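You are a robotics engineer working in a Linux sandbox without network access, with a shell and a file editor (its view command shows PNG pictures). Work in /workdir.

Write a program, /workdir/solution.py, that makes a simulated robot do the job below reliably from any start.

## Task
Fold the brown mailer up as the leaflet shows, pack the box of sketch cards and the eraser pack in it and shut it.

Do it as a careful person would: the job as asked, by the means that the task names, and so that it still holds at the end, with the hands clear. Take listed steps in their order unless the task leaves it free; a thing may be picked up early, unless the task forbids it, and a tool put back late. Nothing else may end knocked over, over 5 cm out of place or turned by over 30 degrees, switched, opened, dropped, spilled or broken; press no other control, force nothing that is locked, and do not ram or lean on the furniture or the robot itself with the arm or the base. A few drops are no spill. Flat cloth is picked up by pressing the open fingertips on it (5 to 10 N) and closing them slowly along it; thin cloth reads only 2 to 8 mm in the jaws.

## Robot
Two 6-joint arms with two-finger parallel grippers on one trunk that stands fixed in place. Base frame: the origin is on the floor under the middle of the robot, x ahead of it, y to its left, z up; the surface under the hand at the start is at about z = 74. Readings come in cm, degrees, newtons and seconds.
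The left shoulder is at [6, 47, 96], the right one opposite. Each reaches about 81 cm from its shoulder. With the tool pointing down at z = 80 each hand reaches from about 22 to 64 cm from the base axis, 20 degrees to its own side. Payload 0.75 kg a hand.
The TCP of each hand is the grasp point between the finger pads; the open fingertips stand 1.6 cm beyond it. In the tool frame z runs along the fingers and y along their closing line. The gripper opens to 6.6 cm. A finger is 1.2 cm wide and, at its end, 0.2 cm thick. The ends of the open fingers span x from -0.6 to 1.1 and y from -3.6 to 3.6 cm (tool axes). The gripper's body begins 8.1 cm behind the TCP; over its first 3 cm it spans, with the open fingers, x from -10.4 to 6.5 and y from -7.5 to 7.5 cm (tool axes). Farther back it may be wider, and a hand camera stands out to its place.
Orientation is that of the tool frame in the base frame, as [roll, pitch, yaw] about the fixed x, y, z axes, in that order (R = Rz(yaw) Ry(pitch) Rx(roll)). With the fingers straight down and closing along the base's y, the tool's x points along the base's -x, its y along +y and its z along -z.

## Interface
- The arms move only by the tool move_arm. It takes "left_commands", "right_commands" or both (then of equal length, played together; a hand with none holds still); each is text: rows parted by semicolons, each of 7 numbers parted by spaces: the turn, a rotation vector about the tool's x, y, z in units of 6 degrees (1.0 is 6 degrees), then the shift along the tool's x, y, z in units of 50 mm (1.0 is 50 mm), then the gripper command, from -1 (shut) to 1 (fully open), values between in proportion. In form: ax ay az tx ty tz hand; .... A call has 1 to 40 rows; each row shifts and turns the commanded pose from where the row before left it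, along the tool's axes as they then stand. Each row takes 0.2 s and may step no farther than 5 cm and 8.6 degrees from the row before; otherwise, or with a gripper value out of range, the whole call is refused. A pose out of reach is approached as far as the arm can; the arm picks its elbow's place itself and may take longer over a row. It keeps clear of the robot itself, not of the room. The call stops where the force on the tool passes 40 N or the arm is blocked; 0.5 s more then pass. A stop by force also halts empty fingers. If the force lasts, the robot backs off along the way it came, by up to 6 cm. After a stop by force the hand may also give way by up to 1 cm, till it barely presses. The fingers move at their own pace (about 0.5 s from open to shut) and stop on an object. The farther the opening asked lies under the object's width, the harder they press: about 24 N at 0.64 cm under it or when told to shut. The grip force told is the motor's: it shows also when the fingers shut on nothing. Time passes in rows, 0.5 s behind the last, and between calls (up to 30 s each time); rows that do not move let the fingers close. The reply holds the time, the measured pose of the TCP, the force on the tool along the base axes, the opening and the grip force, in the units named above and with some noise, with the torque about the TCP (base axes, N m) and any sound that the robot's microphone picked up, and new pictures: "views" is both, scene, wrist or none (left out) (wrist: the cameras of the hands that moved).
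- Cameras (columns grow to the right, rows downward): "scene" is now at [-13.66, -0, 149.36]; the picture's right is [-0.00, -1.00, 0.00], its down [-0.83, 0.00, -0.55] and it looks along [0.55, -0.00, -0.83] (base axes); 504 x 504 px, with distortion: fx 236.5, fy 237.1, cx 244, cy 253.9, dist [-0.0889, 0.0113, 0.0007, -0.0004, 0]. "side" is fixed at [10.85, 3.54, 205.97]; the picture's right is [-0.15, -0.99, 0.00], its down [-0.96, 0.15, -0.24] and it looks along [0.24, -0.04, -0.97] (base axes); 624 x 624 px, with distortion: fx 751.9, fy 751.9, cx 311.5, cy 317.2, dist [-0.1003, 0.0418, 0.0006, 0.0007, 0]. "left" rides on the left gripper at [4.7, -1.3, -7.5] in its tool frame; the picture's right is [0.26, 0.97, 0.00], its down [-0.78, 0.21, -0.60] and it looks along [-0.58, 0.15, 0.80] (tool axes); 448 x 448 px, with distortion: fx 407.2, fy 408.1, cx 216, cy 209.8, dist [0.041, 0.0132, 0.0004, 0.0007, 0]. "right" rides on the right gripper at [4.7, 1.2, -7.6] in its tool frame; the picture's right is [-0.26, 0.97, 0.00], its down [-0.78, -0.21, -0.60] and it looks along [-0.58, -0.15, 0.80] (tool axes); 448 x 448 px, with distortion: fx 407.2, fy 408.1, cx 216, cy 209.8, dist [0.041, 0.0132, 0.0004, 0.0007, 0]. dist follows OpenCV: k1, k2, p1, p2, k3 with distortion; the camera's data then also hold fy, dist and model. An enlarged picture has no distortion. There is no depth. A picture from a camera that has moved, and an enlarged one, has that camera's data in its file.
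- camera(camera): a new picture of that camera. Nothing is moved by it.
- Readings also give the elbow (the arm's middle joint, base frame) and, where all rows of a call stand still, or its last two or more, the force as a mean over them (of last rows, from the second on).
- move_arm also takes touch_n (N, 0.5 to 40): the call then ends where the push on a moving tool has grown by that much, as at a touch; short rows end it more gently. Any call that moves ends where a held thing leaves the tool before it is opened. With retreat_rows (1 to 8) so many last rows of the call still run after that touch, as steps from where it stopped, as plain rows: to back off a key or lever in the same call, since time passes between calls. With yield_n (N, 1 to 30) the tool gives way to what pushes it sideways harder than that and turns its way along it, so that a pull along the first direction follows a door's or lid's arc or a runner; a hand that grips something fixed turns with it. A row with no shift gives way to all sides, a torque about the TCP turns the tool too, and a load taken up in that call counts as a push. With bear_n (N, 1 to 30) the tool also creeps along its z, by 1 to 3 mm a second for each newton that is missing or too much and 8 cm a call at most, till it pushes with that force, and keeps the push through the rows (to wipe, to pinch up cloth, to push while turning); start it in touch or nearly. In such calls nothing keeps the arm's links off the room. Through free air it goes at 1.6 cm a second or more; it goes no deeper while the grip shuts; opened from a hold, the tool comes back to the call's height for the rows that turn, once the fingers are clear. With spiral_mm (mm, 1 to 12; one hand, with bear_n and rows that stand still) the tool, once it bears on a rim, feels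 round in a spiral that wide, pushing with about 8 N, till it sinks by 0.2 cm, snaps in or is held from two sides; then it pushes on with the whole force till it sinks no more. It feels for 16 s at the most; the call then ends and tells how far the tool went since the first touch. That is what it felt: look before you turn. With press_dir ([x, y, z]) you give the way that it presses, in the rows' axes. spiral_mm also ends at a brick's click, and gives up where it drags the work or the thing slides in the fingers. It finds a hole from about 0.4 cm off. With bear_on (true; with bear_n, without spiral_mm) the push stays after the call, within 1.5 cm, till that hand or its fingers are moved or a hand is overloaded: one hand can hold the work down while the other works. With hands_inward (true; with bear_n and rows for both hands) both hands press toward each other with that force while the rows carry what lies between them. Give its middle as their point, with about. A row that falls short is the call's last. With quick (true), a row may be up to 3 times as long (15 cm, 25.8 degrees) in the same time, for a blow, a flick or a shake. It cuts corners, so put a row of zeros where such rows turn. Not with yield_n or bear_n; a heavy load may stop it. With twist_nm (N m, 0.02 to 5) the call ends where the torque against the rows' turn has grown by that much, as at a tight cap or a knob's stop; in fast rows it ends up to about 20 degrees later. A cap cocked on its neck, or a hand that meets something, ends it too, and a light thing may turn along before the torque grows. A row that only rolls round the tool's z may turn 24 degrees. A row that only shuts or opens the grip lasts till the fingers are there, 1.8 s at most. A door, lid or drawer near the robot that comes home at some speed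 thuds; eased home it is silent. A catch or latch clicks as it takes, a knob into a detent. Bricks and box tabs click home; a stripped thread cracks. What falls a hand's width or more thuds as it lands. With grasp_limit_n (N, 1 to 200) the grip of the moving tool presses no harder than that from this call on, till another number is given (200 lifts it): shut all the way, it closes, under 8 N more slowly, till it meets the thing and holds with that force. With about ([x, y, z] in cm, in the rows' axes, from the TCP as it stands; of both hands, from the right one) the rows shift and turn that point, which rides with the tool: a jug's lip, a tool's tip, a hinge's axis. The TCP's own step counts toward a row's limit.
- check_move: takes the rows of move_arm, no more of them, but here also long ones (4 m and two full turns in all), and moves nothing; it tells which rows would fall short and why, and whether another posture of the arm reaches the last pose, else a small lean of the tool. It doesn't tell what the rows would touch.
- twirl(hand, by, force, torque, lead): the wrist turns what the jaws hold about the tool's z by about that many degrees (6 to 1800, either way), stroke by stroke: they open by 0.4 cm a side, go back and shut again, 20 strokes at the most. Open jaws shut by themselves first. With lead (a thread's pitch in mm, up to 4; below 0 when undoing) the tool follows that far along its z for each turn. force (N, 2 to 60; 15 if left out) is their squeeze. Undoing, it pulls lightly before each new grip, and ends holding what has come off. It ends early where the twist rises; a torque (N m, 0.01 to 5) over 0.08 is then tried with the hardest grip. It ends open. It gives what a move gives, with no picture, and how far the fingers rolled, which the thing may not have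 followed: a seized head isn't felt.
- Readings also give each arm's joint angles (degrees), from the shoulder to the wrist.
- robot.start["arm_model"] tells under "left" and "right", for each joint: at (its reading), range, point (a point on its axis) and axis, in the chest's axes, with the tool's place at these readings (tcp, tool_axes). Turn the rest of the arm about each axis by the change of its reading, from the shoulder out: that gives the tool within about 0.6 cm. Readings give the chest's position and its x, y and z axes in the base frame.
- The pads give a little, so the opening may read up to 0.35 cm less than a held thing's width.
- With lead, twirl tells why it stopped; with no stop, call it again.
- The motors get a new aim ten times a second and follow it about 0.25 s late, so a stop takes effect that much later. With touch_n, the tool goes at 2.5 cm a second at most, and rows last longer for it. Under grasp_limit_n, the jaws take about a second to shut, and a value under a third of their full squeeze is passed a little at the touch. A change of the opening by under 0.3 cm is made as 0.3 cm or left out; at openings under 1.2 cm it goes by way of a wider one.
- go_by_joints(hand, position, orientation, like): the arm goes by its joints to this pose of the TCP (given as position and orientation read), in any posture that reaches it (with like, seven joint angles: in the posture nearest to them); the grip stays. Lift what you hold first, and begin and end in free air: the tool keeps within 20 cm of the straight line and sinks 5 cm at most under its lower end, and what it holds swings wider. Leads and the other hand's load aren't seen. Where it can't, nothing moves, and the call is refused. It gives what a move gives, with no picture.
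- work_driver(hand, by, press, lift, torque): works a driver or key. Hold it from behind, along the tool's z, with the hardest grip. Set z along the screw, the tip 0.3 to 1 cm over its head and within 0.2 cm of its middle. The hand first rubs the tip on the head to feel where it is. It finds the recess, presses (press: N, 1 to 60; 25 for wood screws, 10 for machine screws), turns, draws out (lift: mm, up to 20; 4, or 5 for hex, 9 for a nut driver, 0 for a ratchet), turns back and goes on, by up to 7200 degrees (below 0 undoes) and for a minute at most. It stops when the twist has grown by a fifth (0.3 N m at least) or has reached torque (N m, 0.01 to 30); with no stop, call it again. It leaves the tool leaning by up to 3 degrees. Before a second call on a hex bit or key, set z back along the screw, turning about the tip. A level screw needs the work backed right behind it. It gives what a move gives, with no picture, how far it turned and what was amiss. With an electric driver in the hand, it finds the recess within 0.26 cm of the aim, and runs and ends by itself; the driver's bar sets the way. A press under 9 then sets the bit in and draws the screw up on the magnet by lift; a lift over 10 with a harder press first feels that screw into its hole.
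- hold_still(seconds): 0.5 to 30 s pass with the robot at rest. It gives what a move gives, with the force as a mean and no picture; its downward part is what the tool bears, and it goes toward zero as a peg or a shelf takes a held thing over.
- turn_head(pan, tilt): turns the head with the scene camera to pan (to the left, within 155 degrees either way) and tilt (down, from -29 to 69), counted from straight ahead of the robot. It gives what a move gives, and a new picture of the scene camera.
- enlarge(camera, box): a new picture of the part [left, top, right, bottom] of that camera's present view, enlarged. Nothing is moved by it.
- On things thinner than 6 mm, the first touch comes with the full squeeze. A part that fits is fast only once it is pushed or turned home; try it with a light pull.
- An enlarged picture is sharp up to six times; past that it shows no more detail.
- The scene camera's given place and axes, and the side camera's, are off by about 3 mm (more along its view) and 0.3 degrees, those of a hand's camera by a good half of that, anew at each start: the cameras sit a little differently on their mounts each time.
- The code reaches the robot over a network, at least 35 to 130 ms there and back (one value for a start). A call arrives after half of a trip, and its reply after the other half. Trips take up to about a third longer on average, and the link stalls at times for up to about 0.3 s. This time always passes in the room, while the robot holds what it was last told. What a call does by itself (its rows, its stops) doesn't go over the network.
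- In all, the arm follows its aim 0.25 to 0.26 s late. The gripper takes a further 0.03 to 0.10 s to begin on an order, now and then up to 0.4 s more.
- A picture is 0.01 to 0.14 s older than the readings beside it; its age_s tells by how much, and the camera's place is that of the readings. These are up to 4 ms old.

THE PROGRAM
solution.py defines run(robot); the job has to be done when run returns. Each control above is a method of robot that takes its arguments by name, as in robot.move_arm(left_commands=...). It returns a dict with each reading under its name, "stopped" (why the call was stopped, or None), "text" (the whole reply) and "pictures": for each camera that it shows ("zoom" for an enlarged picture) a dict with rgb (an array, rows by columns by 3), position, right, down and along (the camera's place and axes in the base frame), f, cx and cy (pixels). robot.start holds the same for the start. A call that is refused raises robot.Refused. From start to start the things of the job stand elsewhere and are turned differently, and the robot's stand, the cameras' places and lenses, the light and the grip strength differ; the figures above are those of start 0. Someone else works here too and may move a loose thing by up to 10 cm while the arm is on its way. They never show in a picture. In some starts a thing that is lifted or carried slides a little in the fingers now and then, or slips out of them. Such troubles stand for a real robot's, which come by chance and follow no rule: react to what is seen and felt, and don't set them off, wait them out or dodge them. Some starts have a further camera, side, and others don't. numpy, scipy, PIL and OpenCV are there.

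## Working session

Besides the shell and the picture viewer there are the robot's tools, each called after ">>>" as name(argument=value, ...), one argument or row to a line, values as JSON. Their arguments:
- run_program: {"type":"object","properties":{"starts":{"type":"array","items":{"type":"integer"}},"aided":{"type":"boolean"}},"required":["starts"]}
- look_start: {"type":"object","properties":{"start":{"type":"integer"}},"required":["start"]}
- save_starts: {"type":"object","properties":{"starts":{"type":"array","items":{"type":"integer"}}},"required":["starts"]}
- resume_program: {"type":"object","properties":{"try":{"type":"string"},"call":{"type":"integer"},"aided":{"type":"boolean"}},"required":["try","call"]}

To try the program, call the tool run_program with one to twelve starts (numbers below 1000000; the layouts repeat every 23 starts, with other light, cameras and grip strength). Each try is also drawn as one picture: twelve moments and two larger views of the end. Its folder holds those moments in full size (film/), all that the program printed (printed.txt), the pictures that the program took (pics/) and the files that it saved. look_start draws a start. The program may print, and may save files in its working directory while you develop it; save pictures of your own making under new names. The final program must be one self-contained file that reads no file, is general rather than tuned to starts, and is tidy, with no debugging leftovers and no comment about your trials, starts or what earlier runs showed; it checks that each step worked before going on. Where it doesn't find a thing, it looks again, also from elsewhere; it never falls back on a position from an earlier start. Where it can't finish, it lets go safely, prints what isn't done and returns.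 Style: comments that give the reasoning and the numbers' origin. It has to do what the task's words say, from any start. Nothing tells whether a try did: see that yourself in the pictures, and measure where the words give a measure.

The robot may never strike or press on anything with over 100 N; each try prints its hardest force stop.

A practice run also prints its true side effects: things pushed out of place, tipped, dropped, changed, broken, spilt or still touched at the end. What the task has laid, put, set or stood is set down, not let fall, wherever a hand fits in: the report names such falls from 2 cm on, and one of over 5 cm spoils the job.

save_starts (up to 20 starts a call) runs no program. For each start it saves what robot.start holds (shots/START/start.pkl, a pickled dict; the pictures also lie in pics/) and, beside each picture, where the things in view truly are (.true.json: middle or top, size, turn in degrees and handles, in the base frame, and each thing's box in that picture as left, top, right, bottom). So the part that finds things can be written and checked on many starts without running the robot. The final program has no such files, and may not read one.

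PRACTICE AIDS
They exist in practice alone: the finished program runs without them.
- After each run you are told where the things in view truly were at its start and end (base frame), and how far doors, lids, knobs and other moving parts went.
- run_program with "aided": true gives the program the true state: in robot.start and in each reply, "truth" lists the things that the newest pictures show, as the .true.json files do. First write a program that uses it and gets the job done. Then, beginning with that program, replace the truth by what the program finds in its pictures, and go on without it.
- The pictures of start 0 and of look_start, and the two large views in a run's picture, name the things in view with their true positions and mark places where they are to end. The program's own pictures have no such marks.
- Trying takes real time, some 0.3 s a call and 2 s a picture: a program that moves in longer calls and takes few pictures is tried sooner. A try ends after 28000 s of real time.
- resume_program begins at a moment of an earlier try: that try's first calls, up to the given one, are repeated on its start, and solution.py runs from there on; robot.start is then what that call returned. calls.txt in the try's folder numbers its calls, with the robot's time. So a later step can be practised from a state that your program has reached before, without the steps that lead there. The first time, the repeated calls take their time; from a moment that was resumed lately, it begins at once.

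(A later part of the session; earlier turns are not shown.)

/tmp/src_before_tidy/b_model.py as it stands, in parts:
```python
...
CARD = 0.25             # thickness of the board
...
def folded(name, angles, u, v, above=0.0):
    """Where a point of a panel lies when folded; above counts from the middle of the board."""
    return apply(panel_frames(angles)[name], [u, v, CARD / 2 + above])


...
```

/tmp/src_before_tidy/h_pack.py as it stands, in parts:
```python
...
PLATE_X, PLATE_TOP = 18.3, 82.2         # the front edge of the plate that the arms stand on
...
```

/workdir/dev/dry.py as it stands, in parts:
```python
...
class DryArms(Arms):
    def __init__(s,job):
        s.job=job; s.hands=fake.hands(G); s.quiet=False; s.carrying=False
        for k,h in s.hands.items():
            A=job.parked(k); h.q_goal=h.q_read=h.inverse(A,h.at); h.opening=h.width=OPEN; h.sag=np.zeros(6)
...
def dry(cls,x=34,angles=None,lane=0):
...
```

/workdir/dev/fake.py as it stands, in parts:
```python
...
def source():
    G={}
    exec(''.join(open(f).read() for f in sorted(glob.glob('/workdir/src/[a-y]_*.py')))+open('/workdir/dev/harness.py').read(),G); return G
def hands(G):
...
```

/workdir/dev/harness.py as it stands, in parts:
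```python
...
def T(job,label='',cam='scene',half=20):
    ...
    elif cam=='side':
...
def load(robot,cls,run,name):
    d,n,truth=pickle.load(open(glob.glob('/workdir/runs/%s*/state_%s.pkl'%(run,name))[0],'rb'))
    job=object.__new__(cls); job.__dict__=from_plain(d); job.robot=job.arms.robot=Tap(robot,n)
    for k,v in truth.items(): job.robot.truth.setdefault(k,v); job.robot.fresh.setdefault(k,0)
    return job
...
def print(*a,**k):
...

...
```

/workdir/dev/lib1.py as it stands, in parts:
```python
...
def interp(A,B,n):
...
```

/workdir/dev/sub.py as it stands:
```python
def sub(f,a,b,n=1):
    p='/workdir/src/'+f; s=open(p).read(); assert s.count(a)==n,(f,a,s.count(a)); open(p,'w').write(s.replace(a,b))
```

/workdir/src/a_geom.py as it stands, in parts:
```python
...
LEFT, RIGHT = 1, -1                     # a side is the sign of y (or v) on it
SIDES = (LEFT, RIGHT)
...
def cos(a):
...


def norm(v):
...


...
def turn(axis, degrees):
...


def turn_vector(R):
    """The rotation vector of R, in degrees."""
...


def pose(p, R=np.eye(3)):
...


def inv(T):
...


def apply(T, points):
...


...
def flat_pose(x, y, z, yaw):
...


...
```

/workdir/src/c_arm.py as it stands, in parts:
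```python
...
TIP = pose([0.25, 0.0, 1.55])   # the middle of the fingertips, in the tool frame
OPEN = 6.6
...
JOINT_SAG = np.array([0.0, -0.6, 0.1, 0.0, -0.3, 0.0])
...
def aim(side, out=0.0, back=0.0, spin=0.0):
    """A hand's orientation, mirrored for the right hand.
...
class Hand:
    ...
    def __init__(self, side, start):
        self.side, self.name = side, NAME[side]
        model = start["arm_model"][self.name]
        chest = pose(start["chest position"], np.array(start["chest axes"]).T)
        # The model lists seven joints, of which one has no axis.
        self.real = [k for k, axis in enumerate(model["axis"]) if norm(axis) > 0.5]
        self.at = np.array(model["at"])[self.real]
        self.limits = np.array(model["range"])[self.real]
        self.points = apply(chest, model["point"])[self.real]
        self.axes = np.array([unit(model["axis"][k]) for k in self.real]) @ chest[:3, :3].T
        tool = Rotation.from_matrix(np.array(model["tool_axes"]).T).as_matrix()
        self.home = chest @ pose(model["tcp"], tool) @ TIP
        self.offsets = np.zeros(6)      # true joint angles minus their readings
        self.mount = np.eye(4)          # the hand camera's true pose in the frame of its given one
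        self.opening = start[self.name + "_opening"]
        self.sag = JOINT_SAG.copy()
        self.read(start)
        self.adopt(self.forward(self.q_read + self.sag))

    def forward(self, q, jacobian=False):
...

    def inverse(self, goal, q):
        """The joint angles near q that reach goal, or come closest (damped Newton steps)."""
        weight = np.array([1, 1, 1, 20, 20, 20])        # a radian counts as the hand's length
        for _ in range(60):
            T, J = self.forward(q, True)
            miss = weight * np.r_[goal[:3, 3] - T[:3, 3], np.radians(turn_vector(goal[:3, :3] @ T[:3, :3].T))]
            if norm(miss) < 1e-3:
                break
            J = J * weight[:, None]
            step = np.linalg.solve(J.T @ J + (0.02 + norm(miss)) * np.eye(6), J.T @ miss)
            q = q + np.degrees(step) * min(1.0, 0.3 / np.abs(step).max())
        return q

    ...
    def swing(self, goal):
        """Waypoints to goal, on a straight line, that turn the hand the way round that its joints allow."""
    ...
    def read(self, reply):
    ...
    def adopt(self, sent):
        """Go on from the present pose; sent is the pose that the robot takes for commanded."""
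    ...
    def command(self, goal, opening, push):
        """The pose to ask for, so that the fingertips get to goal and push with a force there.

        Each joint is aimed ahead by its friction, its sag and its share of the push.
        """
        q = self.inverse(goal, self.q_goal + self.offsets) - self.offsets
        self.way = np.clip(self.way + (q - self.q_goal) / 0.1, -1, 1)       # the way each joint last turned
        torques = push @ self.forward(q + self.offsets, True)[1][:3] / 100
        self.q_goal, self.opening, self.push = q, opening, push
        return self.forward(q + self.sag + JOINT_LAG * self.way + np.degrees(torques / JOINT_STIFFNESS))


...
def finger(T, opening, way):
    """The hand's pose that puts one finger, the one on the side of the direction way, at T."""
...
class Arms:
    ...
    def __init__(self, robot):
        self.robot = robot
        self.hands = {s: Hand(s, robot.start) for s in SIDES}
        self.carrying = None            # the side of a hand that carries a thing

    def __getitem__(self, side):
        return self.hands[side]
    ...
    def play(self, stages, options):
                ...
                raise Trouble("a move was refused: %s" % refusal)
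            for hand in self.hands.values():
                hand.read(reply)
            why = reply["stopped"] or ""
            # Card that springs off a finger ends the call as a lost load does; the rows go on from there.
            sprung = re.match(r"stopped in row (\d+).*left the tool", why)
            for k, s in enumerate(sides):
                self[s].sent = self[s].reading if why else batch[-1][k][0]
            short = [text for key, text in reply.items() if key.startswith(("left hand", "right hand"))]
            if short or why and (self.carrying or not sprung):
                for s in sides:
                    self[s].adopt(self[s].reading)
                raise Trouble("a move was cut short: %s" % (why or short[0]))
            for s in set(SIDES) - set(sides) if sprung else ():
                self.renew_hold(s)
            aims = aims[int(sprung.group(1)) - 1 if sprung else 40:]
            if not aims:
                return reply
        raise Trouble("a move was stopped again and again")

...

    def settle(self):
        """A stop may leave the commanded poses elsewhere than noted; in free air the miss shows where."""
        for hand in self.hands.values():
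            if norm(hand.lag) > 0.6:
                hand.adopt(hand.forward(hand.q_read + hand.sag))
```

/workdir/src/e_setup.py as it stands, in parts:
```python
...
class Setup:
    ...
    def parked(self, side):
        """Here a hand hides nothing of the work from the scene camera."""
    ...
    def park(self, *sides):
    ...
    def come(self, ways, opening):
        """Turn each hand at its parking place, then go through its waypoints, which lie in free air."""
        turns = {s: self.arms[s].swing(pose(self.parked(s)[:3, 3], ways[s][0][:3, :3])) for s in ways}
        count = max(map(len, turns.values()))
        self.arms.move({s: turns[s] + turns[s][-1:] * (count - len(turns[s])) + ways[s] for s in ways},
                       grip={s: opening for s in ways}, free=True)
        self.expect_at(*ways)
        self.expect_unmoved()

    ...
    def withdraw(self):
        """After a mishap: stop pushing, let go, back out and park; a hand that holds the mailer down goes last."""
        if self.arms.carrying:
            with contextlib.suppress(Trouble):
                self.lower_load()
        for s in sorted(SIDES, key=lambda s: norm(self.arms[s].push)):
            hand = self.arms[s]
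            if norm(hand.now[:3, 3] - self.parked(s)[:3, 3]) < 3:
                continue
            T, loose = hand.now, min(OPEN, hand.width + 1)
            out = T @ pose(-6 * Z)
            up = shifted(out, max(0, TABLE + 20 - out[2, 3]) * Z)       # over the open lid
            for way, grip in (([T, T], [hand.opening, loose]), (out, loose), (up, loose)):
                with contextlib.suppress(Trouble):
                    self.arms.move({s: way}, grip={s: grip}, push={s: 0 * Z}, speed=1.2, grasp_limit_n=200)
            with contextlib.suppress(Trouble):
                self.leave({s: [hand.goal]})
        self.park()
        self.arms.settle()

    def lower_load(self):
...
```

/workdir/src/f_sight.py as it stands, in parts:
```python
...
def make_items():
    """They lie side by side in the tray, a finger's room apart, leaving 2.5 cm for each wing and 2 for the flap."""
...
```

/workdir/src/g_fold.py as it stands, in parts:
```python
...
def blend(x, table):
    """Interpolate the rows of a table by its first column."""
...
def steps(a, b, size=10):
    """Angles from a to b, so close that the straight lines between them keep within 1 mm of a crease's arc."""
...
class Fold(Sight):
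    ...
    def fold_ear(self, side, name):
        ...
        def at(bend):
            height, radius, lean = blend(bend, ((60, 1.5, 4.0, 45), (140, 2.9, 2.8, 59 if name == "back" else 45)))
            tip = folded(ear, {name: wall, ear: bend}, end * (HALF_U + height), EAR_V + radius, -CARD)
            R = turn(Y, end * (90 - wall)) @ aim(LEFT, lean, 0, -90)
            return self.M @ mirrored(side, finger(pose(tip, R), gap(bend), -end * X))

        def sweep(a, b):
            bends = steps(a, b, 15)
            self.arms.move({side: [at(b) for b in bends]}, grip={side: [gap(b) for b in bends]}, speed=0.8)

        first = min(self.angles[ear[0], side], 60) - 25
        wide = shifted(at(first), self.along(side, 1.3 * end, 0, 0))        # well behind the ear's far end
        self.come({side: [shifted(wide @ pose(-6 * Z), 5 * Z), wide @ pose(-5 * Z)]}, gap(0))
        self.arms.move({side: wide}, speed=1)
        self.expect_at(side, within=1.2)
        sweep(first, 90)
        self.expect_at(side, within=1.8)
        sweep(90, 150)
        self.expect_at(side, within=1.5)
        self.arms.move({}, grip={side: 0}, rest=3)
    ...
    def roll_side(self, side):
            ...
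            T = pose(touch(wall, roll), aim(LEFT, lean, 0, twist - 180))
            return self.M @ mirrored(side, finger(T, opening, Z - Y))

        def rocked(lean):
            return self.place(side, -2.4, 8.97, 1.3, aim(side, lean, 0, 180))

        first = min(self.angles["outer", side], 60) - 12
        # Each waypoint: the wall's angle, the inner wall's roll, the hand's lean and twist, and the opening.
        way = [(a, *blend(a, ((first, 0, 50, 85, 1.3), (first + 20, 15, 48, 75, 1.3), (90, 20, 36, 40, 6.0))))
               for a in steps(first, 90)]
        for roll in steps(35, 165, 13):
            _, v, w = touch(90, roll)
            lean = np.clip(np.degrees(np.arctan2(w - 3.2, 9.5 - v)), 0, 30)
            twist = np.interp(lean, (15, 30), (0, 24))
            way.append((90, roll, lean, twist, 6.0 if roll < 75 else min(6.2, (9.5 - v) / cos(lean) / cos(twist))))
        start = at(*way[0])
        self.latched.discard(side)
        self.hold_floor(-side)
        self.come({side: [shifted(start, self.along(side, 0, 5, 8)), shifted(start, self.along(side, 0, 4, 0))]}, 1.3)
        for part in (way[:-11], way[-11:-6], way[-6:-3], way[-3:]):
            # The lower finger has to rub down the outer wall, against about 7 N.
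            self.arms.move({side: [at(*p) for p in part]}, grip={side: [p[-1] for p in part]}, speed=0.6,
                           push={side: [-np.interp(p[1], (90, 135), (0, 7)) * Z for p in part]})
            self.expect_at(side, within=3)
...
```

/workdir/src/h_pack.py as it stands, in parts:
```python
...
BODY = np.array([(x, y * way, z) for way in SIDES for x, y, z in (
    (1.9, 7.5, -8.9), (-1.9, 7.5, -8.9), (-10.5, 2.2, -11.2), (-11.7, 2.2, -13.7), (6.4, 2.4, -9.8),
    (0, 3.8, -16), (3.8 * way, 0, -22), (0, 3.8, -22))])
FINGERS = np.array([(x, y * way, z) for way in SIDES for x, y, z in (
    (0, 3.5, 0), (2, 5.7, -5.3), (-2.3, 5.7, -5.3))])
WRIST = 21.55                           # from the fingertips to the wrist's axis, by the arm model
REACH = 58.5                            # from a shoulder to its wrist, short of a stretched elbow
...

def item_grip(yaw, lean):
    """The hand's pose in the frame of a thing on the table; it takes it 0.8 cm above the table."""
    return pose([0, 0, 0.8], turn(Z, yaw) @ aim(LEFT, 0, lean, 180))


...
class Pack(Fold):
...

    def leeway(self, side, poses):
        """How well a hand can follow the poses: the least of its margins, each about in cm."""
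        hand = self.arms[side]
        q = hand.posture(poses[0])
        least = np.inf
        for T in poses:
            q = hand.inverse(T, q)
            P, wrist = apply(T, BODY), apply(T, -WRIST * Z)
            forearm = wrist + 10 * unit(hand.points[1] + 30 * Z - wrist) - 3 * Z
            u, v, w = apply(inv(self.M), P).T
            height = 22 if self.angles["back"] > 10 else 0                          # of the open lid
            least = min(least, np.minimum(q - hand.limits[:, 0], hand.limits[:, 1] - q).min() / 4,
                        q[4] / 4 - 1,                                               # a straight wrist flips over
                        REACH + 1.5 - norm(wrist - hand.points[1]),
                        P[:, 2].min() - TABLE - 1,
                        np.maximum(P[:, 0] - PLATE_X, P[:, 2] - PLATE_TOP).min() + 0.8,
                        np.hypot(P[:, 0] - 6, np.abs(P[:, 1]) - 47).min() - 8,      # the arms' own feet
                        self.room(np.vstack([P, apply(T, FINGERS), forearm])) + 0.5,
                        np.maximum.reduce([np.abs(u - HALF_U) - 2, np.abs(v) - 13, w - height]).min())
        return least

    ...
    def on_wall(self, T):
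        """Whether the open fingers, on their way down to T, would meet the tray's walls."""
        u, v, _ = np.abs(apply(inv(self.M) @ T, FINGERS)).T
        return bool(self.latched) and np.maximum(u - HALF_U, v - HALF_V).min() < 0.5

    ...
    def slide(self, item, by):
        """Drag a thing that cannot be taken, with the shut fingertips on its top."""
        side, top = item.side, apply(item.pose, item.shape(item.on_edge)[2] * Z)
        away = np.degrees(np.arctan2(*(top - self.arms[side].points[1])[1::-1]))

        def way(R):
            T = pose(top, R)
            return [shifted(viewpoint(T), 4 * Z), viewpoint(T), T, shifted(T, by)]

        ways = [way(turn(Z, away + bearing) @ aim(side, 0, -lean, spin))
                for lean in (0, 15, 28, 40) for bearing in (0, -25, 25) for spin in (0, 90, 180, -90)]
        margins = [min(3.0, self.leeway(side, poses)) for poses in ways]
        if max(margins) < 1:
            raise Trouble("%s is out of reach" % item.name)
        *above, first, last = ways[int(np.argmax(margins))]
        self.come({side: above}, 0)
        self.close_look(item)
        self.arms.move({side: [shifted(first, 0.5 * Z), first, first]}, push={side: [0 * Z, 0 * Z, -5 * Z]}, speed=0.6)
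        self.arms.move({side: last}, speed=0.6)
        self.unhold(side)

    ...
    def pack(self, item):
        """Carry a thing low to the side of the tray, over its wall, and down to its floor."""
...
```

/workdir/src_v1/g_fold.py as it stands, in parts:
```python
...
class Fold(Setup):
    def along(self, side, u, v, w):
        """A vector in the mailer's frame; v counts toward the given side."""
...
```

```bash
cd /workdir && cp -r src /tmp/src_before_$(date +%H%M) && python3 - <<'EOF'
exec(open('dev/sub.py').read())
# 1: resync
sub('c_arm.py','''        self.carrying = None            # the side of a hand that carries a thing
''','''        self.carrying = None            # the side of a hand that carries a thing
        self.stopped = set()            # the sides whose commanded poses a stop has changed
''')
sub('c_arm.py','''            short = [text for key, text in reply.items() if key.startswith(("left hand", "right hand"))]
''','''            short = [text for key, text in reply.items() if key.startswith(("left hand", "right hand"))]
            self.stopped.update(SIDES if why or short else ())
''')
sub('c_arm.py','''    def settle(self):
        """A stop may leave the commanded poses elsewhere than noted; in free air the miss shows where."""
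        for hand in self.hands.values():
            if norm(hand.lag) > 0.6:
                hand.adopt(hand.forward(hand.q_read + hand.sag))
''','''    def settle(self, *sides):
        """A stop leaves the commanded poses up to 1 cm from where they are noted; this puts it right, in free air.

        A move by the joints, however short, ends with the pose that is read as the commanded one.
        """
        for s in sorted(self.stopped.intersection(sides)):
            hand, like = self[s], np.zeros(7)
            T, like[hand.real] = hand.forward(hand.q_read + hand.sag) @ inv(TIP), hand.q_read
            angles = Rotation.from_matrix(T[:3, :3]).as_euler("xyz", degrees=True)
            try:
                hand.read(self.robot.go_by_joints(hand=hand.name, position=T[:3, 3].tolist(),
                                                  orientation=angles.tolist(), like=like.tolist()))
            except self.robot.Refused:
                hand.adopt(T @ TIP)         # the next best guess: the command lies above the reading by the sag
            else:
                hand.adopt(hand.reading)
                self.stopped.discard(s)
''')
sub('e_setup.py','''        turns = {s: self.arms[s].swing(pose(self.parked(s)[:3, 3], ways[s][0][:3, :3])) for s in ways}
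''','''        self.arms.settle(*ways)
        turns = {s: self.arms[s].swing(pose(self.parked(s)[:3, 3], ways[s][0][:3, :3])) for s in ways}
''')
sub('e_setup.py','''        self.park()
        self.arms.settle()
''','''        self.park()
        self.arms.settle(*SIDES)
''')
# 3: give way
sub('c_arm.py','''    def inverse(self, goal, q):
        """The joint angles near q that reach goal, or come closest (damped Newton steps)."""
        weight = np.array([1, 1, 1, 20, 20, 20])        # a radian counts as the hand's length
''','''    def inverse(self, goal, q, free=np.ones(6, bool)):
        """The joint angles near q that reach goal, or come closest, with the free joints (damped Newton steps)."""
        # A radian counts as the hand's length; with a joint short, the fingertips' place goes first.
        weight = np.repeat([1, 20 if free.all() else 3], 3)
''')
sub('c_arm.py','''            J = J * weight[:, None]
''','''            J = J * weight[:, None] * free
''')
sub('c_arm.py','''        q = self.inverse(goal, self.q_goal + self.offsets) - self.offsets
        self.way''','''        q = self.inverse(goal, self.q_goal + self.offsets) - self.offsets
        kept = np.clip(q, self.limits[:, 0] + 3, self.limits[:, 1] - 3)
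        if 0 < np.abs(q - kept).max() < 12:         # a little less turn is better than a row that falls short
            q = self.inverse(goal, kept + self.offsets, kept == q) - self.offsets
        self.way''')
EOF
python3 - <<'EOF'
import pickle,numpy as np
st=pickle.load(open('/workdir/shots/2/start.pkl','rb'))
print(st['arm_model']['left']['range'], st['arm_model']['right']['range'])
EOF
grep -n -B14 -A6 ">>.*hand" runs/074_start73/log.txt | sed -n 1,40p | cut -c1-260
```

```text
[[-175.0, 175.0], [-104.0, 70.0], [0.0, 0.0], [2.0, 178.0], [-175.0, 175.0], [-105.0, 126.0], [-175.0, 175.0]] [[-175.0, 175.0], [-104.0, 70.0], [0.0, 0.0], [2.0, 178.0], [-175.0, 175.0], [-105.0, 126.0], [-175.0, 175.0]]
165-  #174 come:911<fold_ear | l 12.2 15.2 4.9 lag 0.2 0.0 0.2 F -4 3 2 o4.44
166-  #175 fold_ear:1450<fold_ears | l 12.2 11.7 1.6 lag 0.2 0.0 0.1 F -5 3 2 o4.44
167-  #176 sweep:1445<fold_ear | l 4.7 9.4 2.1 lag -0.2 -0.2 0.1 F -2 4 2 o4.44
168-  #177 sweep:1445<fold_ear | l 5.9 7.2 2.8 lag -0.5 -0.5 0.2 F -3 3 2 o2.27
169-  #178 fold_ear:1456<fold_ears | l 6.3 7.2 3.0 lag -0.9 -0.5 0.1 F 0 3 1 o0.49
170-  #179 sweep:1445<fold_ear | l 4.3 10.1 1.7 lag 0.2 0.1 0.2 F 3 -3 -3 o4.41
171-  #180 leave:905<fold_ear | l -7.5 32.1 30.6 lag 0.3 0.4 -0.6 F 1 -1 -2 o4.41
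172-  #181 leave:905<unhold | r -7.7 -21.3 30.0 lag 0.1 -0.2 0.0 F -1 1 -2 o0.00
173-LOOK #182 t507 (39.67 -5.44 -1.4) err (-0.03 0.03 -0.2) tilt 0 misfit [0.0] front=84 FEl=94 BEl=96
174-saved s5 call 182 t 507.0
175-==== stage 6
176-  #184 come:911<hold | l -2.0 3.5 1.0 lag 0.3 -0.3 0.4 F 0 1 2 o0.00
177-  #186 hold:935<hold_floor | l -1.9 3.3 0.3 lag 0.2 -0.1 -0.0 F -5 8 22 o0.00
178-  #188 come:911<fold_ear | r -12.4 -15.6 4.4 lag -0.2 0.2 0.2 F -2 -2 4 o4.41
179:   >> right hand out of reach, approached as far as the arm can: row 5 (row 5: joint 6 at its end (1 is at the shoulder); short by 1.1 cm and 1.0 degrees)
180-  #189 fold_ear:1450<fold_ears | r -12.1 -12.8 2.0 lag 0.0 0.0 0.0 F -2 -2 2 o4.41
181-!! Looking again, as a move was cut short: row 5 (row 5: joint 6 at its end (1 is at the shoulder); short by 1.1 cm and 1.0 degrees).
182-  #190 withdraw:963<fold_ears | r -12.1 -12.8 2.0 lag -0.0 0.0 0.0 F -1 -2 -2 o5.42
183-  #191 withdraw:963<fold_ears | r -12.4 -16.3 6.7 lag -0.0 -0.6 -0.5 F 2 0 -4 o5.42
184-  #192 withdraw:963<fold_ears | r -12.8 -16.8 20.3 lag 0.3 -0.2 -0.3 F -1 0 -3 o5.42
185-  #193 leave:905<withdraw | r -7.6 -21.3 29.7 lag 0.5 -0.4 0.3 F -2 -0 -2 o5.42
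186-  #194 withdraw:963<fold_ears | l -1.8 3.2 0.4 lag -0.1 0.1 -0.1 F -2 4 3 o0.98
187-  #195 withdraw:963<fold_ears | l -2.9 5.3 5.6 lag 0.3 0.1 0.2 F 3 -5 -2 o1.01
188-  #196 withdraw:963<fold_ears | l -2.9 5.2 19.6 lag 0.3 0.2 0.4 F 1 -0 -3 o1.01
189-  #197 leave:905<withdraw | l -8.7 32.0 30.6 lag 0.3 0.2 -0.6 F 2 -2 2 o1.01
190-  #198 park:901<withdraw | l -8.8 32.0 30.2 lag 0.3 0.3 -0.2 F -2 2 -2 o1.01 | r -7.6 -21.4 29.9 lag 0.4 -0.4 0.1 F -3 -2 -2 o5.42
191-LOOK #199 t557 (39.42 -5.57 -1.0) err (-0.04 0.09 -0.3) tilt 0 misfit [0.5] FEr=-14 BEr=-17
192-  #200 come:911<hold | l -2.1 3.1 1.2 lag 0.4 0.1 0.3 F 1 -1 2 o0.00
193-  #202 hold:935<hold_floor | l -2.0 3.1 0.3 lag 0.3 0.1 -0.0 F -3 4 20 o0.00
194-  #203 come:911<fold_ear | r -12.5 -15.1 4.9 lag -0.1 -0.4 -0.3 F -2 -1 3 o4.41
195:   >> right hand out of reach, approached as far as the arm can: row 4 (row 4: joint 6 at its end (1 is at the shoulder); short by 1.0 cm and 0.0 degrees)
196-  #204 fold_ear:1450<fold_ears | r -12.3 -13.0 2.7 lag 0.0 0.0 0.0 F -1 -2 2 o4.41
197-!! Looking again, as a move was cut short: row 4 (row 4: joint 6 at its end (1 is at the shoulder); short by 1.0 cm and 0.0 degrees).
198-  #205 withdraw:963<fold_ears | r -12.4 -13.0 2.7 lag 0.2 -0.0 0.0 F -1 -2 -2 o5.39
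199-  #206 withdraw:963<fold_ears | r -12.7 -16.8 7.2 lag 0.0 -0.4 -0.3 F 2 2 -4 o5.39
200-  #207 withdraw:963<fold_ears | r -13.0 -17.1 20.1 lag 0.3 -0.1 -0.1 F -0 1 -3 o5.39
201-  #208 leave:905<withdraw | r -7.5 -21.3 29.7 lag 0.4 -0.2 0.3 F -3 -1 -2 o5.39
202-  #209 withdraw:963<fold_ears | l -1.9 3.0 0.4 lag -0.1 0.1 -0.2 F -3 5 2 o1.01
203-  #210 withdraw:963<fold_ears | l -3.0 5.3 5.5 lag 0.2 -0.0 0.3 F 3 -5 -2 o1.01
204-  #211 withdraw:963<fold_ears | l -2.9 5.3 19.7 lag 0.1 -0.0 0.3 F -0 0 -3 o1.01
```

```bash
cd /workdir && cat > /tmp/rp.py <<'EOF'
def creases(wall, roll, side=LEFT):
    rim = np.interp(roll, (0, 20, 113, 180), (0, 11, 99, 95))
    return {("outer", side): wall, ("rim", side): rim, ("inner", side): roll - rim}
def show(name, radius, outer, wide):
    print(name)
    def touch(wall, roll): return folded(("inner", LEFT), creases(wall, roll), -2.4, 15.3 + radius(roll), -CARD)
    first=25
    way = [(a, *blend(a, ((first, 0, 50, 85, 1.3), (first + 20, 15, 48, 75, 1.3), (90, 20, 36, 40, wide)))) for a in steps(first, 90)]
    for roll in steps(35, 165, 13):
        _, v, w = touch(90, roll)
        lean = np.clip(np.degrees(np.arctan2(w - 3.2, 9.5 - v)), 0, 30)
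        twist = np.interp(lean, (15, 30), (0, 24))
        way.append((90, roll, lean, twist, wide if roll < 75 else min(max(wide,6.2), (outer(roll) - v) / cos(lean) / cos(twist))))
    for wall,roll,lean,twist,o in way[-13:]:
        T = finger(pose(touch(wall, roll), aim(LEFT, lean, 0, twist - 180)), o, Z - Y)
        f=[apply(T,[0,s*o/2,0]) for s in (1,-1)]; f.sort(key=lambda p:p[1])
        print('%3.0f %3.0f lean %2.0f tw %2.0f o %.1f'%(wall,roll,lean,twist,o),'inner',f[0].round(1),'outer',f[1].round(1))
show('old',lambda r:4.1,lambda r:9.5,6.0)
show('new',lambda r:np.interp(r,(20,35,87,113),(4.1,3.5,3.5,4.1)),lambda r:np.interp(r,(87,100),(10.2,9.5)),6.6)
show('new2',lambda r:np.interp(r,(20,35,87,113),(4.1,3.5,3.5,4.1)),lambda r:np.interp(r,(87,113),(10.6,9.5)),6.6)
EOF
python3 dev/dry.py < /tmp/rp.py; grep -n "roll_side\|LOOK\|!!" runs/074_start51/log.txt | sed -n '/#229/,$p' | head -40 | cut -c1-170
```

```text
old
 81  19 lean 38 tw 47 o 5.0 inner [-2.4  9.7 10.1] outer [-6.1 12.4  8. ]
 90  20 lean 36 tw 40 o 6.0 inner [-2.4  8.  10.1] outer [-6.3 11.7  7.3]
 90  35 lean 30 tw 24 o 6.0 inner [-2.4  6.9  9.6] outer [-4.8 11.6  6.8]
 90  48 lean 30 tw 24 o 6.0 inner [-2.4  6.   8.9] outer [-4.8 10.8  6.2]
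 90  61 lean 30 tw 24 o 6.0 inner [-2.4  5.3  8.1] outer [-4.8 10.1  5.4]
 90  74 lean 30 tw 24 o 6.0 inner [-2.4  4.9  7.1] outer [-4.8  9.6  4.4]
 90  87 lean 30 tw 24 o 6.2 inner [-2.4  4.6  6.1] outer [-4.9  9.5  3.3]
 90 100 lean 21 tw  9 o 5.3 inner [-2.4  4.6  5. ] outer [-3.2  9.5  3.2]
 90 113 lean 10 tw  0 o 4.8 inner [-2.4  4.8  4. ] outer [-2.4  9.5  3.2]
 90 126 lean  0 tw  0 o 4.3 inner [-2.4  5.2  3.2] outer [-2.4  9.5  3.2]
 90 139 lean  0 tw  0 o 3.7 inner [-2.4  5.8  2.5] outer [-2.4  9.5  2.5]
 90 152 lean  0 tw  0 o 3.0 inner [-2.4  6.5  1.9] outer [-2.4  9.5  1.9]
 90 165 lean  0 tw  0 o 2.1 inner [-2.4  7.4  1.5] outer [-2.4  9.5  1.5]
new
 81  19 lean 38 tw 47 o 5.5 inner [-2.4  9.7 10.1] outer [-6.4 12.6  7.8]
 90  20 lean 36 tw 40 o 6.6 inner [-2.4  8.  10.1] outer [-6.6 12.1  7.1]
 90  35 lean 30 tw 24 o 6.6 inner [-2.4  7.2  9.1] outer [-5.1 12.4  6.1]
 90  48 lean 30 tw 24 o 6.6 inner [-2.4  6.5  8.5] outer [-5.1 11.7  5.5]
 90  61 lean 30 tw 24 o 6.6 inner [-2.4  5.9  7.8] outer [-5.1 11.1  4.8]
 90  74 lean 30 tw 24 o 6.6 inner [-2.4  5.4  7. ] outer [-5.1 10.7  4. ]
 90  87 lean 30 tw 24 o 6.3 inner [-2.4  5.2  6.1] outer [-5.  10.2  3.2]
 90 100 lean 22 tw 12 o 5.1 inner [-2.4  4.9  5.1] outer [-3.4  9.5  3.2]
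 90 113 lean 10 tw  0 o 4.8 inner [-2.4  4.8  4. ] outer [-2.4  9.5  3.2]
 90 126 lean  0 tw  0 o 4.3 inner [-2.4  5.2  3.2] outer [-2.4  9.5  3.2]
 90 139 lean  0 tw  0 o 3.7 inner [-2.4  5.8  2.5] outer [-2.4  9.5  2.5]
 90 152 lean  0 tw  0 o 3.0 inner [-2.4  6.5  1.9] outer [-2.4  9.5  1.9]
 90 165 lean  0 tw  0 o 2.1 inner [-2.4  7.4  1.5] outer [-2.4  9.5  1.5]
new2
 81  19 lean 38 tw 47 o 5.5 inner [-2.4  9.7 10.1] outer [-6.4 12.6  7.8]
 90  20 lean 36 tw 40 o 6.6 inner [-2.4  8.  10.1] outer [-6.6 12.1  7.1]
 90  35 lean 30 tw 24 o 6.6 inner [-2.4  7.2  9.1] outer [-5.1 12.4  6.1]
 90  48 lean 30 tw 24 o 6.6 inner [-2.4  6.5  8.5] outer [-5.1 11.7  5.5]
 90  61 lean 30 tw 24 o 6.6 inner [-2.4  5.9  7.8] outer [-5.1 11.1  4.8]
 90  74 lean 30 tw 24 o 6.6 inner [-2.4  5.4  7. ] outer [-5.1 10.7  4. ]
 90  87 lean 30 tw 24 o 6.6 inner [-2.4  5.2  6.1] outer [-5.1 10.4  3.1]
 90 100 lean 22 tw 12 o 5.7 inner [-2.4  4.9  5.1] outer [-3.6 10.   3. ]
 90 113 lean 10 tw  0 o 4.8 inner [-2.4  4.8  4. ] outer [-2.4  9.5  3.2]
 90 126 lean  0 tw  0 o 4.3 inner [-2.4  5.2  3.2] outer [-2.4  9.5  3.2]
 90 139 lean  0 tw  0 o 3.7 inner [-2.4  5.8  2.5] outer [-2.4  9.5  2.5]
 90 152 lean  0 tw  0 o 3.0 inner [-2.4  6.5  1.9] outer [-2.4  9.5  1.9]
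 90 165 lean  0 tw  0 o 2.1 inner [-2.4  7.4  1.5] outer [-2.4  9.5  1.5]
219:LOOK #229 t622 (39.58 -0.05 -2.0) err (-0.12 0.01 0.2) tilt 0 misfit [0.0] Oul=90 Inl=94/101
232:LOOK #242 t655 (40.02 0.19 -1.6) err (-0.18 0.07 0.2) tilt 0 misfit [0.0] Our=37 Inr=2
235:  #246 come:911<roll_side | r -2.9 -22.4 4.3 lag -0.2 -0.2 -0.2 F -3 -2 3 o1.35
236:  #247 roll_side:1524<lock_side | r -3.2 -10.0 9.4 lag -1.1 0.2 -0.7 F -1 -3 3 o6.04
237:  #248 roll_side:1524<lock_side | r -2.6 -7.1 6.7 lag -1.1 0.0 -2.0 F -11 -20 26 o6.10
238:  #249 roll_side:1524<lock_side | r -2.5 -6.8 5.3 lag 0.1 -0.5 -2.2 F -16 -16 30 o4.56
241:  #250 roll_side:1524<lock_side | r -2.5 -7.0 5.4 lag 0.0 0.0 0.0 F 0 -0 5 o4.33
242:!! Looking again, as a move was cut short: stopped in row 2 (right hand): the force on the tool passed its limit at 47 N (the readings are from after the stop); the c
252:LOOK #261 t704 (41.24 2.72 -1.3) err (-0.19 0.06 0.0) tilt 0 misfit [0.0] Our=53 Rmr=0/44 Inr=48/1
260:LOOK #268 t726 (39.60 -0.25 -0.3) err (-0.16 0.02 -0.1) tilt 0 misfit [0.0] back=90 tuck=4/-0 Rmr=0/44 Inr=46/2 FEr=92/85
263:  #273 come:911<roll_side | r -3.4 -21.3 5.8 lag 0.3 -0.2 0.3 F -2 -2 2 o1.33
264:  #274 roll_side:1524<lock_side | r -4.1 -9.7 9.0 lag -0.2 -0.1 -0.3 F -3 -3 1 o5.97
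265:  #275 roll_side:1524<lock_side | r -4.0 -6.8 6.1 lag 0.3 -0.2 -1.4 F -13 -17 25 o6.40
266:  #276 roll_side:1524<lock_side | r -2.3 -7.1 4.3 lag -0.1 -0.2 -1.1 F -9 -13 20 o4.51
267:  #277 roll_side:1524<lock_side | r -2.2 -7.1 4.2 lag -0.2 -1.3 -2.7 F -7 -2 34 o4.29
268:!! Looking again, as the right hand did not get where it was meant to.
278:LOOK #287 t778 (41.24 0.78 12.8) err (-0.16 0.07 0.0) tilt 0 misfit [0.0] Our=53 Rmr=32/56 Inr=26/1
285:LOOK #296 t802 (40.15 -0.51 3.3) err (-0.15 0.07 0.2) tilt 0 misfit [0.0] Our=48 Rmr=32/56 Inr=26/1 FEr=92/84
288:  #301 come:911<roll_side | r -3.1 -21.8 5.8 lag 0.0 0.1 -0.1 F -3 -1 2 o1.30
289:  #302 roll_side:1524<lock_side | r -4.2 -9.8 8.9 lag -0.2 -0.1 -0.2 F -3 -2 0 o6.01
290:  #303 roll_side:1524<lock_side | r -3.9 -7.0 5.9 lag 0.2 -0.0 -1.2 F -13 -16 22 o6.10
291:  #304 roll_side:1524<lock_side | r -2.3 -7.0 4.3 lag -0.1 -0.3 -1.1 F -11 -10 21 o4.46
292:  #305 roll_side:1524<lock_side | r -2.2 -7.1 4.2 lag -0.2 -1.4 -2.7 F -8 -1 35 o4.21
293:!! Looking again, as the right hand did not get where it was meant to.
303:LOOK #315 t854 (41.77 0.76 15.1) err (-0.19 0.06 -0.2) tilt 0 misfit [0.0] Our=55 Rmr=32/61 Inr=28/1
310:LOOK #324 t878 (40.21 -0.65 2.4) err (-0.19 0.04 -0.0) tilt 0 misfit [0.1] Inl=100 Rmr=32/61 Inr=29/1
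313:  #329 come:911<roll_side | r -3.1 -21.0 6.6 lag 0.1 -0.2 -0.2 F -3 -0 1 o1.30
314:  #330 roll_side:1524<lock_side | r -4.1 -9.8 8.7 lag -0.2 -0.0 -0.0 F -3 -3 2 o5.98
315:  #331 roll_side:1524<lock_side | r -3.3 -6.6 7.0 lag -0.4 -0.4 -2.3 F -13 -15 28 o6.01
318:  #332 roll_side:1524<lock_side | r -3.1 -6.1 6.6 lag 0.0 0.0 0.0 F 1 0 4 o5.35
319:!! Looking again, as a move was cut short: stopped in row 5 (right hand): the force on the tool passed its limit at 40 N (the readings are from after the stop); the c
329:LOOK #342 t926 (40.81 -0.38 5.5) err (-0.15 0.00 0.3) tilt 0 misfit [0.0] Our=56/52 Rmr=32/61 Inr=29/2
336:LOOK #351 t948 (40.24 -0.54 2.1) err (-0.19 0.03 -0.1) tilt 0 misfit [0.0] Our=52/48 Rmr=32/61 Inr=30/2 FEr=93/86
339:  #356 come:911<roll_side | r -3.1 -20.9 6.1 lag 0.0 -0.4 0.2 F -3 -1 1 o1.30
340:  #357 roll_side:1524<lock_side | r -4.6 -9.7 8.7 lag 0.2 -0.2 0.0 F -3 -1 2 o6.01
341:  #358 roll_side:1524<lock_side | r -4.5 -6.6 4.8 lag 0.8 -0.4 -0.1 F -6 -3 4 o6.01
342:  #359 roll_side:1524<lock_side | r -2.5 -6.9 4.3 lag 0.1 -0.4 -1.1 F -10 -11 22 o4.53
345:  #360 roll_side:1524<lock_side | r -2.3 -7.0 4.4 lag 0.0 0.0 0.0 F -2 -3 -1 o4.51
346:!! Looking again, as a move was cut short: stopped in row 5 (right hand): the force on the tool passed its limit at 42 N (the readings are from after the stop); the c
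356:LOOK #370 t1000 (40.96 1.66 22.6) err (-0.15 0.09 0.0) tilt 0 misfit [0.1] Our=55 Rmr=32/61 Inr=30/1
```

```bash
cd /workdir && python3 - <<'EOF'
exec(open('dev/sub.py').read())
sub('g_fold.py','''        def touch(wall, roll):
            return folded(("inner", LEFT), creases(wall, roll), -2.4, 15.3 + 4.1, -CARD)
''','''        def touch(wall, roll):
            """Half way the finger leads nearer to the crease, so that the lower one passes 2 cm outside the rim."""
            radius = np.interp(roll, (20, 35, 87, 113), (4.1, 3.5, 3.5, 4.1))
            return folded(("inner", LEFT), creases(wall, roll), -2.4, 15.3 + radius, -CARD)
''')
sub('g_fold.py','''(90, 20, 36, 40, 6.0))))''','''(90, 20, 36, 40, OPEN))))''')
sub('g_fold.py','''            way.append((90, roll, lean, twist, 6.0 if roll < 75 else min(6.2, (9.5 - v) / cos(lean) / cos(twist))))
''','''            span = np.interp(roll, (61, 87, 100), (12, 10.2, 9.5)) - v      # to where the lower finger is to be
            way.append((90, roll, lean, twist, min(OPEN, span / cos(lean) / cos(twist))))
''')
sub('g_fold.py','''            R = turn(Y, end * (90 - wall)) @ aim(LEFT, lean, 0, -90)
''','''            back = np.interp(bend, (0, 60), (12, 0)) if name == "front" else 0      # away from the robot's plate
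            R = turn(Y, end * (90 - wall) + back) @ aim(LEFT, lean, 0, -90)
''')
sub('g_fold.py','''self.along(side, 1.3 * end, 0, 0))        # well behind the ear's far end''','''self.along(side, 0.3 + 1.6 * end, 0, 0))      # well behind the ear's far end''')
# 5
sub('h_pack.py','''            P, wrist = apply(T, BODY), apply(T, -WRIST * Z)
''','''            P, F, wrist = apply(T, BODY), apply(T, FINGERS), apply(T, -WRIST * Z)
''')
sub('h_pack.py','''                        np.maximum(P[:, 0] - PLATE_X, P[:, 2] - PLATE_TOP).min() + 0.8,
''','''                        np.maximum(P[:, 0] - PLATE_X, P[:, 2] - PLATE_TOP).min() + 0.8,
                        np.maximum(F[:, 0] - PLATE_X, F[:, 2] - PLATE_TOP).min(),
''')
sub('h_pack.py','''np.vstack([P, apply(T, FINGERS), forearm])''','''np.vstack([P, F, forearm])''')
EOF
sed -n '/LOOK #291/,$p' runs/074_start55/log.txt | head -40 | cut -c1-220
```

```text
LOOK #291 t806 (39.80 -5.05 -0.2) err (-0.21 0.04 0.2) tilt 0 misfit [0.0] BEr=99/90
  #293 park:901<stand_aside | l -7.9 32.1 30.1 lag -0.1 -0.1 -0.1 F 3 -1 2 o6.59 | r -7.9 -21.8 29.8 lag 0.2 -0.2 0.2 F -3 -1 -1 o6.31
  #294 stand_aside:1171<search_views | l -5.9 42.2 35.0 lag -0.1 -0.2 -0.0 F -1 -1 -2 o6.59 | r -5.9 -31.6 35.0 lag 0.2 -0.4 0.0 F -0 1 -2 o6.31
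  #297 park:901<find | l -8.0 32.0 30.0 lag 0.1 -0.0 -0.0 F 1 1 2 o6.59 | r -8.2 -21.6 29.8 lag 0.4 -0.4 0.2 F 1 0 2 o6.31
FIND the eraser pack (21.73 22.53 82.2) in M (-18.17 27.51 82.4)  true (21.80 22.66 -99.1) tilt 0
   >> left hand out of reach, approached as far as the arm can: row 16 (row 16: the arm would meet the robot's body; short by 2.1 cm and 0.0 degrees)
  #298 come:911<pick | l -17.9 27.7 8.2 lag 0.0 0.0 0.0 F 1 -1 2 o6.59
!! Looking again, as a move was cut short: row 16 (row 16: the arm would meet the robot's body; short by 2.1 cm and 0.0 degrees).
  #299 withdraw:963<pack_item | l -17.9 27.7 8.1 lag 0.0 -0.0 0.1 F 0 0 1 o6.59
  #300 withdraw:963<pack_item | l -18.3 26.5 13.5 lag 0.1 -0.2 0.5 F 0 1 -3 o6.59
  #301 withdraw:963<pack_item | l -18.3 26.5 19.6 lag 0.2 -0.2 0.4 F -1 0 -3 o6.59
  #302 leave:905<withdraw | l -8.1 31.9 29.4 lag 0.2 0.1 0.6 F -4 2 -2 o6.59
  #303 park:901<withdraw | l -8.0 32.1 29.6 lag 0.1 -0.1 0.4 F 4 -3 1 o6.59 | r -8.2 -21.6 29.5 lag 0.5 -0.4 0.5 F 0 0 1 o6.31
LOOK #304 t823 (39.80 -5.05 -0.3) err (-0.21 0.04 0.1) tilt 0 misfit [0.0] BEr=99/90
  #306 park:901<stand_aside | l -8.1 32.1 29.6 lag 0.2 -0.0 0.4 F 3 -1 1 o6.59 | r -7.7 -22.0 29.7 lag 0.0 0.0 0.3 F -0 0 -3 o6.31
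  #307 stand_aside:1171<search_views | l -6.1 42.1 34.8 lag 0.1 -0.1 0.2 F -1 0 -3 o6.59 | r -5.7 -31.8 34.9 lag 0.1 -0.2 0.1 F 0 1 -1 o6.31
  #310 park:901<find | l -8.0 32.0 29.6 lag -0.0 0.0 0.4 F 0 0 2 o6.59 | r -7.7 -22.1 29.6 lag 0.0 0.2 0.4 F -0 -1 2 o6.31
FIND the eraser pack (21.75 22.53 82.2) in M (-18.19 27.48 82.5)  true (21.80 22.66 -99.1) tilt 0
   >> left hand out of reach, approached as far as the arm can: row 15 (row 15: the arm would meet the robot's body; short by 0.6 cm and 0.0 degrees)
  #311 come:911<pick | l -18.4 27.9 8.6 lag 0.0 0.0 0.0 F -0 -1 1 o6.59
!! Looking again, as a move was cut short: row 15 (row 15: the arm would meet the robot's body; short by 0.6 cm and 0.0 degrees).
  #312 withdraw:963<pack_item | l -18.3 27.9 8.5 lag -0.1 -0.0 0.1 F 0 -1 0 o6.59
  #313 withdraw:963<pack_item | l -18.7 26.7 14.0 lag 0.1 -0.4 0.4 F -1 0 -4 o6.59
  #314 withdraw:963<pack_item | l -18.7 26.8 19.6 lag 0.2 -0.5 0.4 F -1 1 -4 o6.59
  #315 leave:905<withdraw | l -8.1 32.3 29.2 lag 0.2 -0.3 0.8 F -3 3 -1 o6.59
  #316 park:901<withdraw | l -8.1 32.2 29.7 lag 0.1 -0.2 0.3 F 3 -3 1 o6.59 | r -7.7 -22.1 29.4 lag 0.1 0.1 0.6 F 1 -0 1 o6.31
LOOK #317 t840 (39.80 -5.05 -0.2) err (-0.21 0.04 0.2) tilt 0 misfit [0.0] BEr=99/90
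  #319 park:901<stand_aside | l -8.1 32.2 29.7 lag 0.2 -0.2 0.3 F 3 -2 1 o6.59 | r -7.8 -22.0 29.7 lag 0.1 -0.0 0.3 F -0 -1 -2 o6.31
  #320 stand_aside:1171<search_views | l -6.1 42.0 34.7 lag 0.2 -0.0 0.3 F -1 -1 -2 o6.59 | r -5.7 -31.8 34.8 lag 0.0 -0.2 0.2 F -1 -0 -2 o6.31
  #323 park:901<find | l -8.1 32.1 29.5 lag 0.2 -0.1 0.5 F 1 -0 2 o6.59 | r -7.7 -22.0 29.4 lag -0.0 0.0 0.6 F 0 0 2 o6.31
FIND the eraser pack (21.70 22.53 81.9) in M (-18.19 27.51 82.1)  true (21.80 22.66 -99.1) tilt 0
   >> left hand out of reach, approached as far as the arm can: row 15 (row 15: the arm would meet the robot's body; short by 0.8 cm and 0.0 degrees)
  #324 come:911<pick | l -18.5 28.2 8.9 lag 0.0 0.0 0.0 F 1 -1 1 o6.59
!! Looking again, as a move was cut short: row 15 (row 15: the arm would meet the robot's body; short by 0.8 cm and 0.0 degrees).
  #325 withdraw:963<pack_item | l -18.4 28.2 8.8 lag -0.1 0.0 0.1 F 1 -0 1 o6.59
  #326 withdraw:963<pack_item | l -18.8 26.9 14.3 lag 0.2 -0.2 0.5 F -0 1 -3 o6.59
  #327 withdraw:963<pack_item | l -18.8 26.9 19.5 lag 0.1 -0.2 0.5 F -0 1 -3 o6.59
  #328 leave:905<withdraw | l -8.1 32.1 29.3 lag 0.1 -0.0 0.7 F -3 3 -3 o6.59
  #329 park:901<withdraw | l -8.0 32.0 29.6 lag 0.1 0.0 0.4 F 3 -2 2 o6.59 | r -7.8 -22.0 29.2 lag 0.0 0.0 0.8 F 1 -0 1 o6.31
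LOOK #330 t857 (39.80 -5.05 -0.2) err (-0.21 0.04 0.2) tilt 0 misfit [0.0] BEr=99/90
```

```bash
cd /workdir && python3 - <<'EOF'
exec(open('dev/sub.py').read())
sub('c_arm.py','''        self.sag = JOINT_SAG.copy()
''','''        self.sag = JOINT_SAG.copy()
        self.barred = []                # poses at which the arm could get no farther
''')
sub('c_arm.py','''                    self[s].adopt(self[s].reading)
                raise''','''                    self[s].adopt(self[s].reading)
                    self[s].barred += [self[s].now] if short else []
                raise''')
sub('h_pack.py','''        for T in poses:
            q = hand.inverse(T, q)
''','''        for T in poses:
            if any(norm((T - B)[:3, 3]) < 4 and norm(turn_vector(T[:3, :3].T @ B[:3, :3])) < 10 for B in hand.barred):
                return 0.0
            q = hand.inverse(T, q)
''')
sub('h_pack.py','''for lean in (0, 15, 28, 40) for bearing''','''for lean in (0, 15, -15, 28, 40) for bearing''')
EOF
python3 - <<'EOF'
s=open('/workdir/dev/harness.py').read()
s=s.replace("    for k,v in truth.items(): job.robot.truth.setdefault","    job.arms.__dict__.setdefault('stopped',{1,-1})\n    for h in job.arms.hands.values(): h.__dict__.setdefault('barred',[])\n    for k,v in truth.items(): job.robot.truth.setdefault")
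open('/workdir/dev/harness.py','w').write(s)
s=open('/workdir/dev/dry.py').read()
s=s.replace("s.carrying=False","s.carrying=False; s.stopped=set()")
open('/workdir/dev/dry.py','w').write(s)
EOF
cat > /tmp/grid.py <<'EOF'
import time
up={'back':90,'front':90}; ears={**up,**{(n+' ear',s):90 for n in('front','back') for s in SIDES}}
tray={**ears,**{(n,s):90 for n in('outer','rim','inner') for s in SIDES}}
class Done(Exception): pass
for lane in (-5.5,0):
  for k,xs,ys in ((1,(20.5,21.8,24,27),(15,22.5,28,34,41)),):
    for x in xs:
        o=''
        for y in ys:
            o+=' |'
            for yaw in (82,40,0):
                j=dry(Job,39.5,tray,lane); j.latched={1,-1}; j.arms.quiet=True; it=make_items()[k]; it.pose=flat_pose(x,y,74,yaw); log=[]
                def pick(item,G): log.append('p'); raise Done
                def come(*a): log.append('s'); raise Done
                j.pick=pick; j.come=come; sa=j.set_aside
                def set_aside(item): log.append('a'); sa(item)
                j.set_aside=set_aside
                try: j.pack(it)
                except Done: pass
                except Trouble as e: log.append('X')
                o+=' %2s'%''.join(log)
        print('lane',lane,'x',x,o,flush=True)
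EOF
time python3 dev/dry.py < /tmp/grid.py
```

```text
lane -5.5 x 20.5  | ap aX ap | ap aX ap | ap aX ap | ap aX ap | as as ap
lane -5.5 x 21.8  | ap as ap | ap aX ap | ap aX ap | ap as ap | ap as ap
lane -5.5 x 24  | ap ap  p | ap ap  p | ap ap  p | ap ap  p | ap as ap
lane -5.5 x 27  |  p  p  p |  p  p  p |  p  p  p |  p  p  p | as as ap
lane 0 x 20.5  | ap aX ap | ap aX ap | ap aX ap | ap aX ap | ap as ap
lane 0 x 21.8  | ap as ap | ap aX ap | ap aX ap | ap as ap | ap as ap
lane 0 x 24  | ap ap  p | ap ap  p | ap ap  p | ap ap  p | ap ap ap
lane 0 x 27  |  p  p  p |  p  p  p |  p  p  p |  p  p  p |  p  p ap
real	0m47.429s
user	0m46.415s
sys	0m0.112s
```

```bash
cd /workdir && python3 - <<'EOF'
exec(open('dev/sub.py').read())
sub('h_pack.py','''FINGERS = np.array([(x, y * way, z) for way in SIDES for x, y, z in (
    (0, 3.5, 0), (2, 5.7, -5.3), (-2.3, 5.7, -5.3))])
''','')
sub('h_pack.py','''def item_grip(yaw, lean):''','''def fingers(opening):
    """The outer corners of the fingers: at their tips, and where they are thickest."""
    return np.array([(x, (y + opening / 2) * way, z) for way in SIDES for x, y, z in (
        (0, 0.2, 0), (2, 2.4, -5.3), (-2.3, 2.4, -5.3))])


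def item_grip(yaw, lean):''')
sub('h_pack.py','def leeway(self, side, poses):','def leeway(self, side, poses, opening=OPEN):')
sub('h_pack.py','apply(T, FINGERS)','apply(T, fingers(opening))')
sub('h_pack.py','apply(inv(self.M) @ T, FINGERS)','apply(inv(self.M) @ T, fingers(OPEN))')
sub('h_pack.py','min(3.0, self.leeway(side, poses))','min(3.0, self.leeway(side, poses, 0))')
EOF
time python3 dev/dry.py < /tmp/grid.py; python3 dev/dry.py < /tmp/margins.py
```

```text
lane -5.5 x 20.5  | ap aX ap | ap aX ap | ap aX ap | ap aX ap | as as ap
lane -5.5 x 21.8  | ap as ap | ap as ap | ap as ap | ap as ap | ap as ap
lane -5.5 x 24  | ap ap  p | ap ap  p | ap ap  p | ap ap  p | ap as ap
lane -5.5 x 27  |  p  p  p |  p  p  p |  p  p  p |  p  p  p | as as ap
lane 0 x 20.5  | ap aX ap | ap aX ap | ap aX ap | ap aX ap | ap as ap
lane 0 x 21.8  | ap as ap | ap as ap | ap as ap | ap as ap | ap as ap
lane 0 x 24  | ap ap  p | ap ap  p | ap ap  p | ap ap  p | ap ap ap
lane 0 x 27  |  p  p  p |  p  p  p |  p  p  p |  p  p  p |  p  p ap
raise back : lplate=1.7(-5.5, -1.3, -1, 4)
raise front : lj2=5.6(-5.5, 1.3, -1, 4) lreach=1.0(-5.5, 1.3, -1, 4) rplate=0.4(0, -1.3, -1, -4) rj4=0.3(0, -1.3, 1, -4)
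set front : lplate=2.4(0, -1.3, 1, 4) rplate=2.4(0, -1.3, -1, -4)
ear front left nominal : lplate=2.4(0)
ear front left : lplate=0.3(0, -1.3, 1, 4)
ear front right nominal : rplate=2.4(-5.5)
ear front right : rplate=0.3(0, -1.3, -1, -4)
bend_flap : rj4=-2.5(0, -1.3, 1, -4)
wings_in nominal : lplate=1.4(0) rplate=1.4(0)
wings_in : lplate=1.4(0, -1.3, 1, 4) rplate=1.4(0, -1.3, 1, 4)
real	0m46.126s
user	0m45.380s
sys	0m0.108s
```

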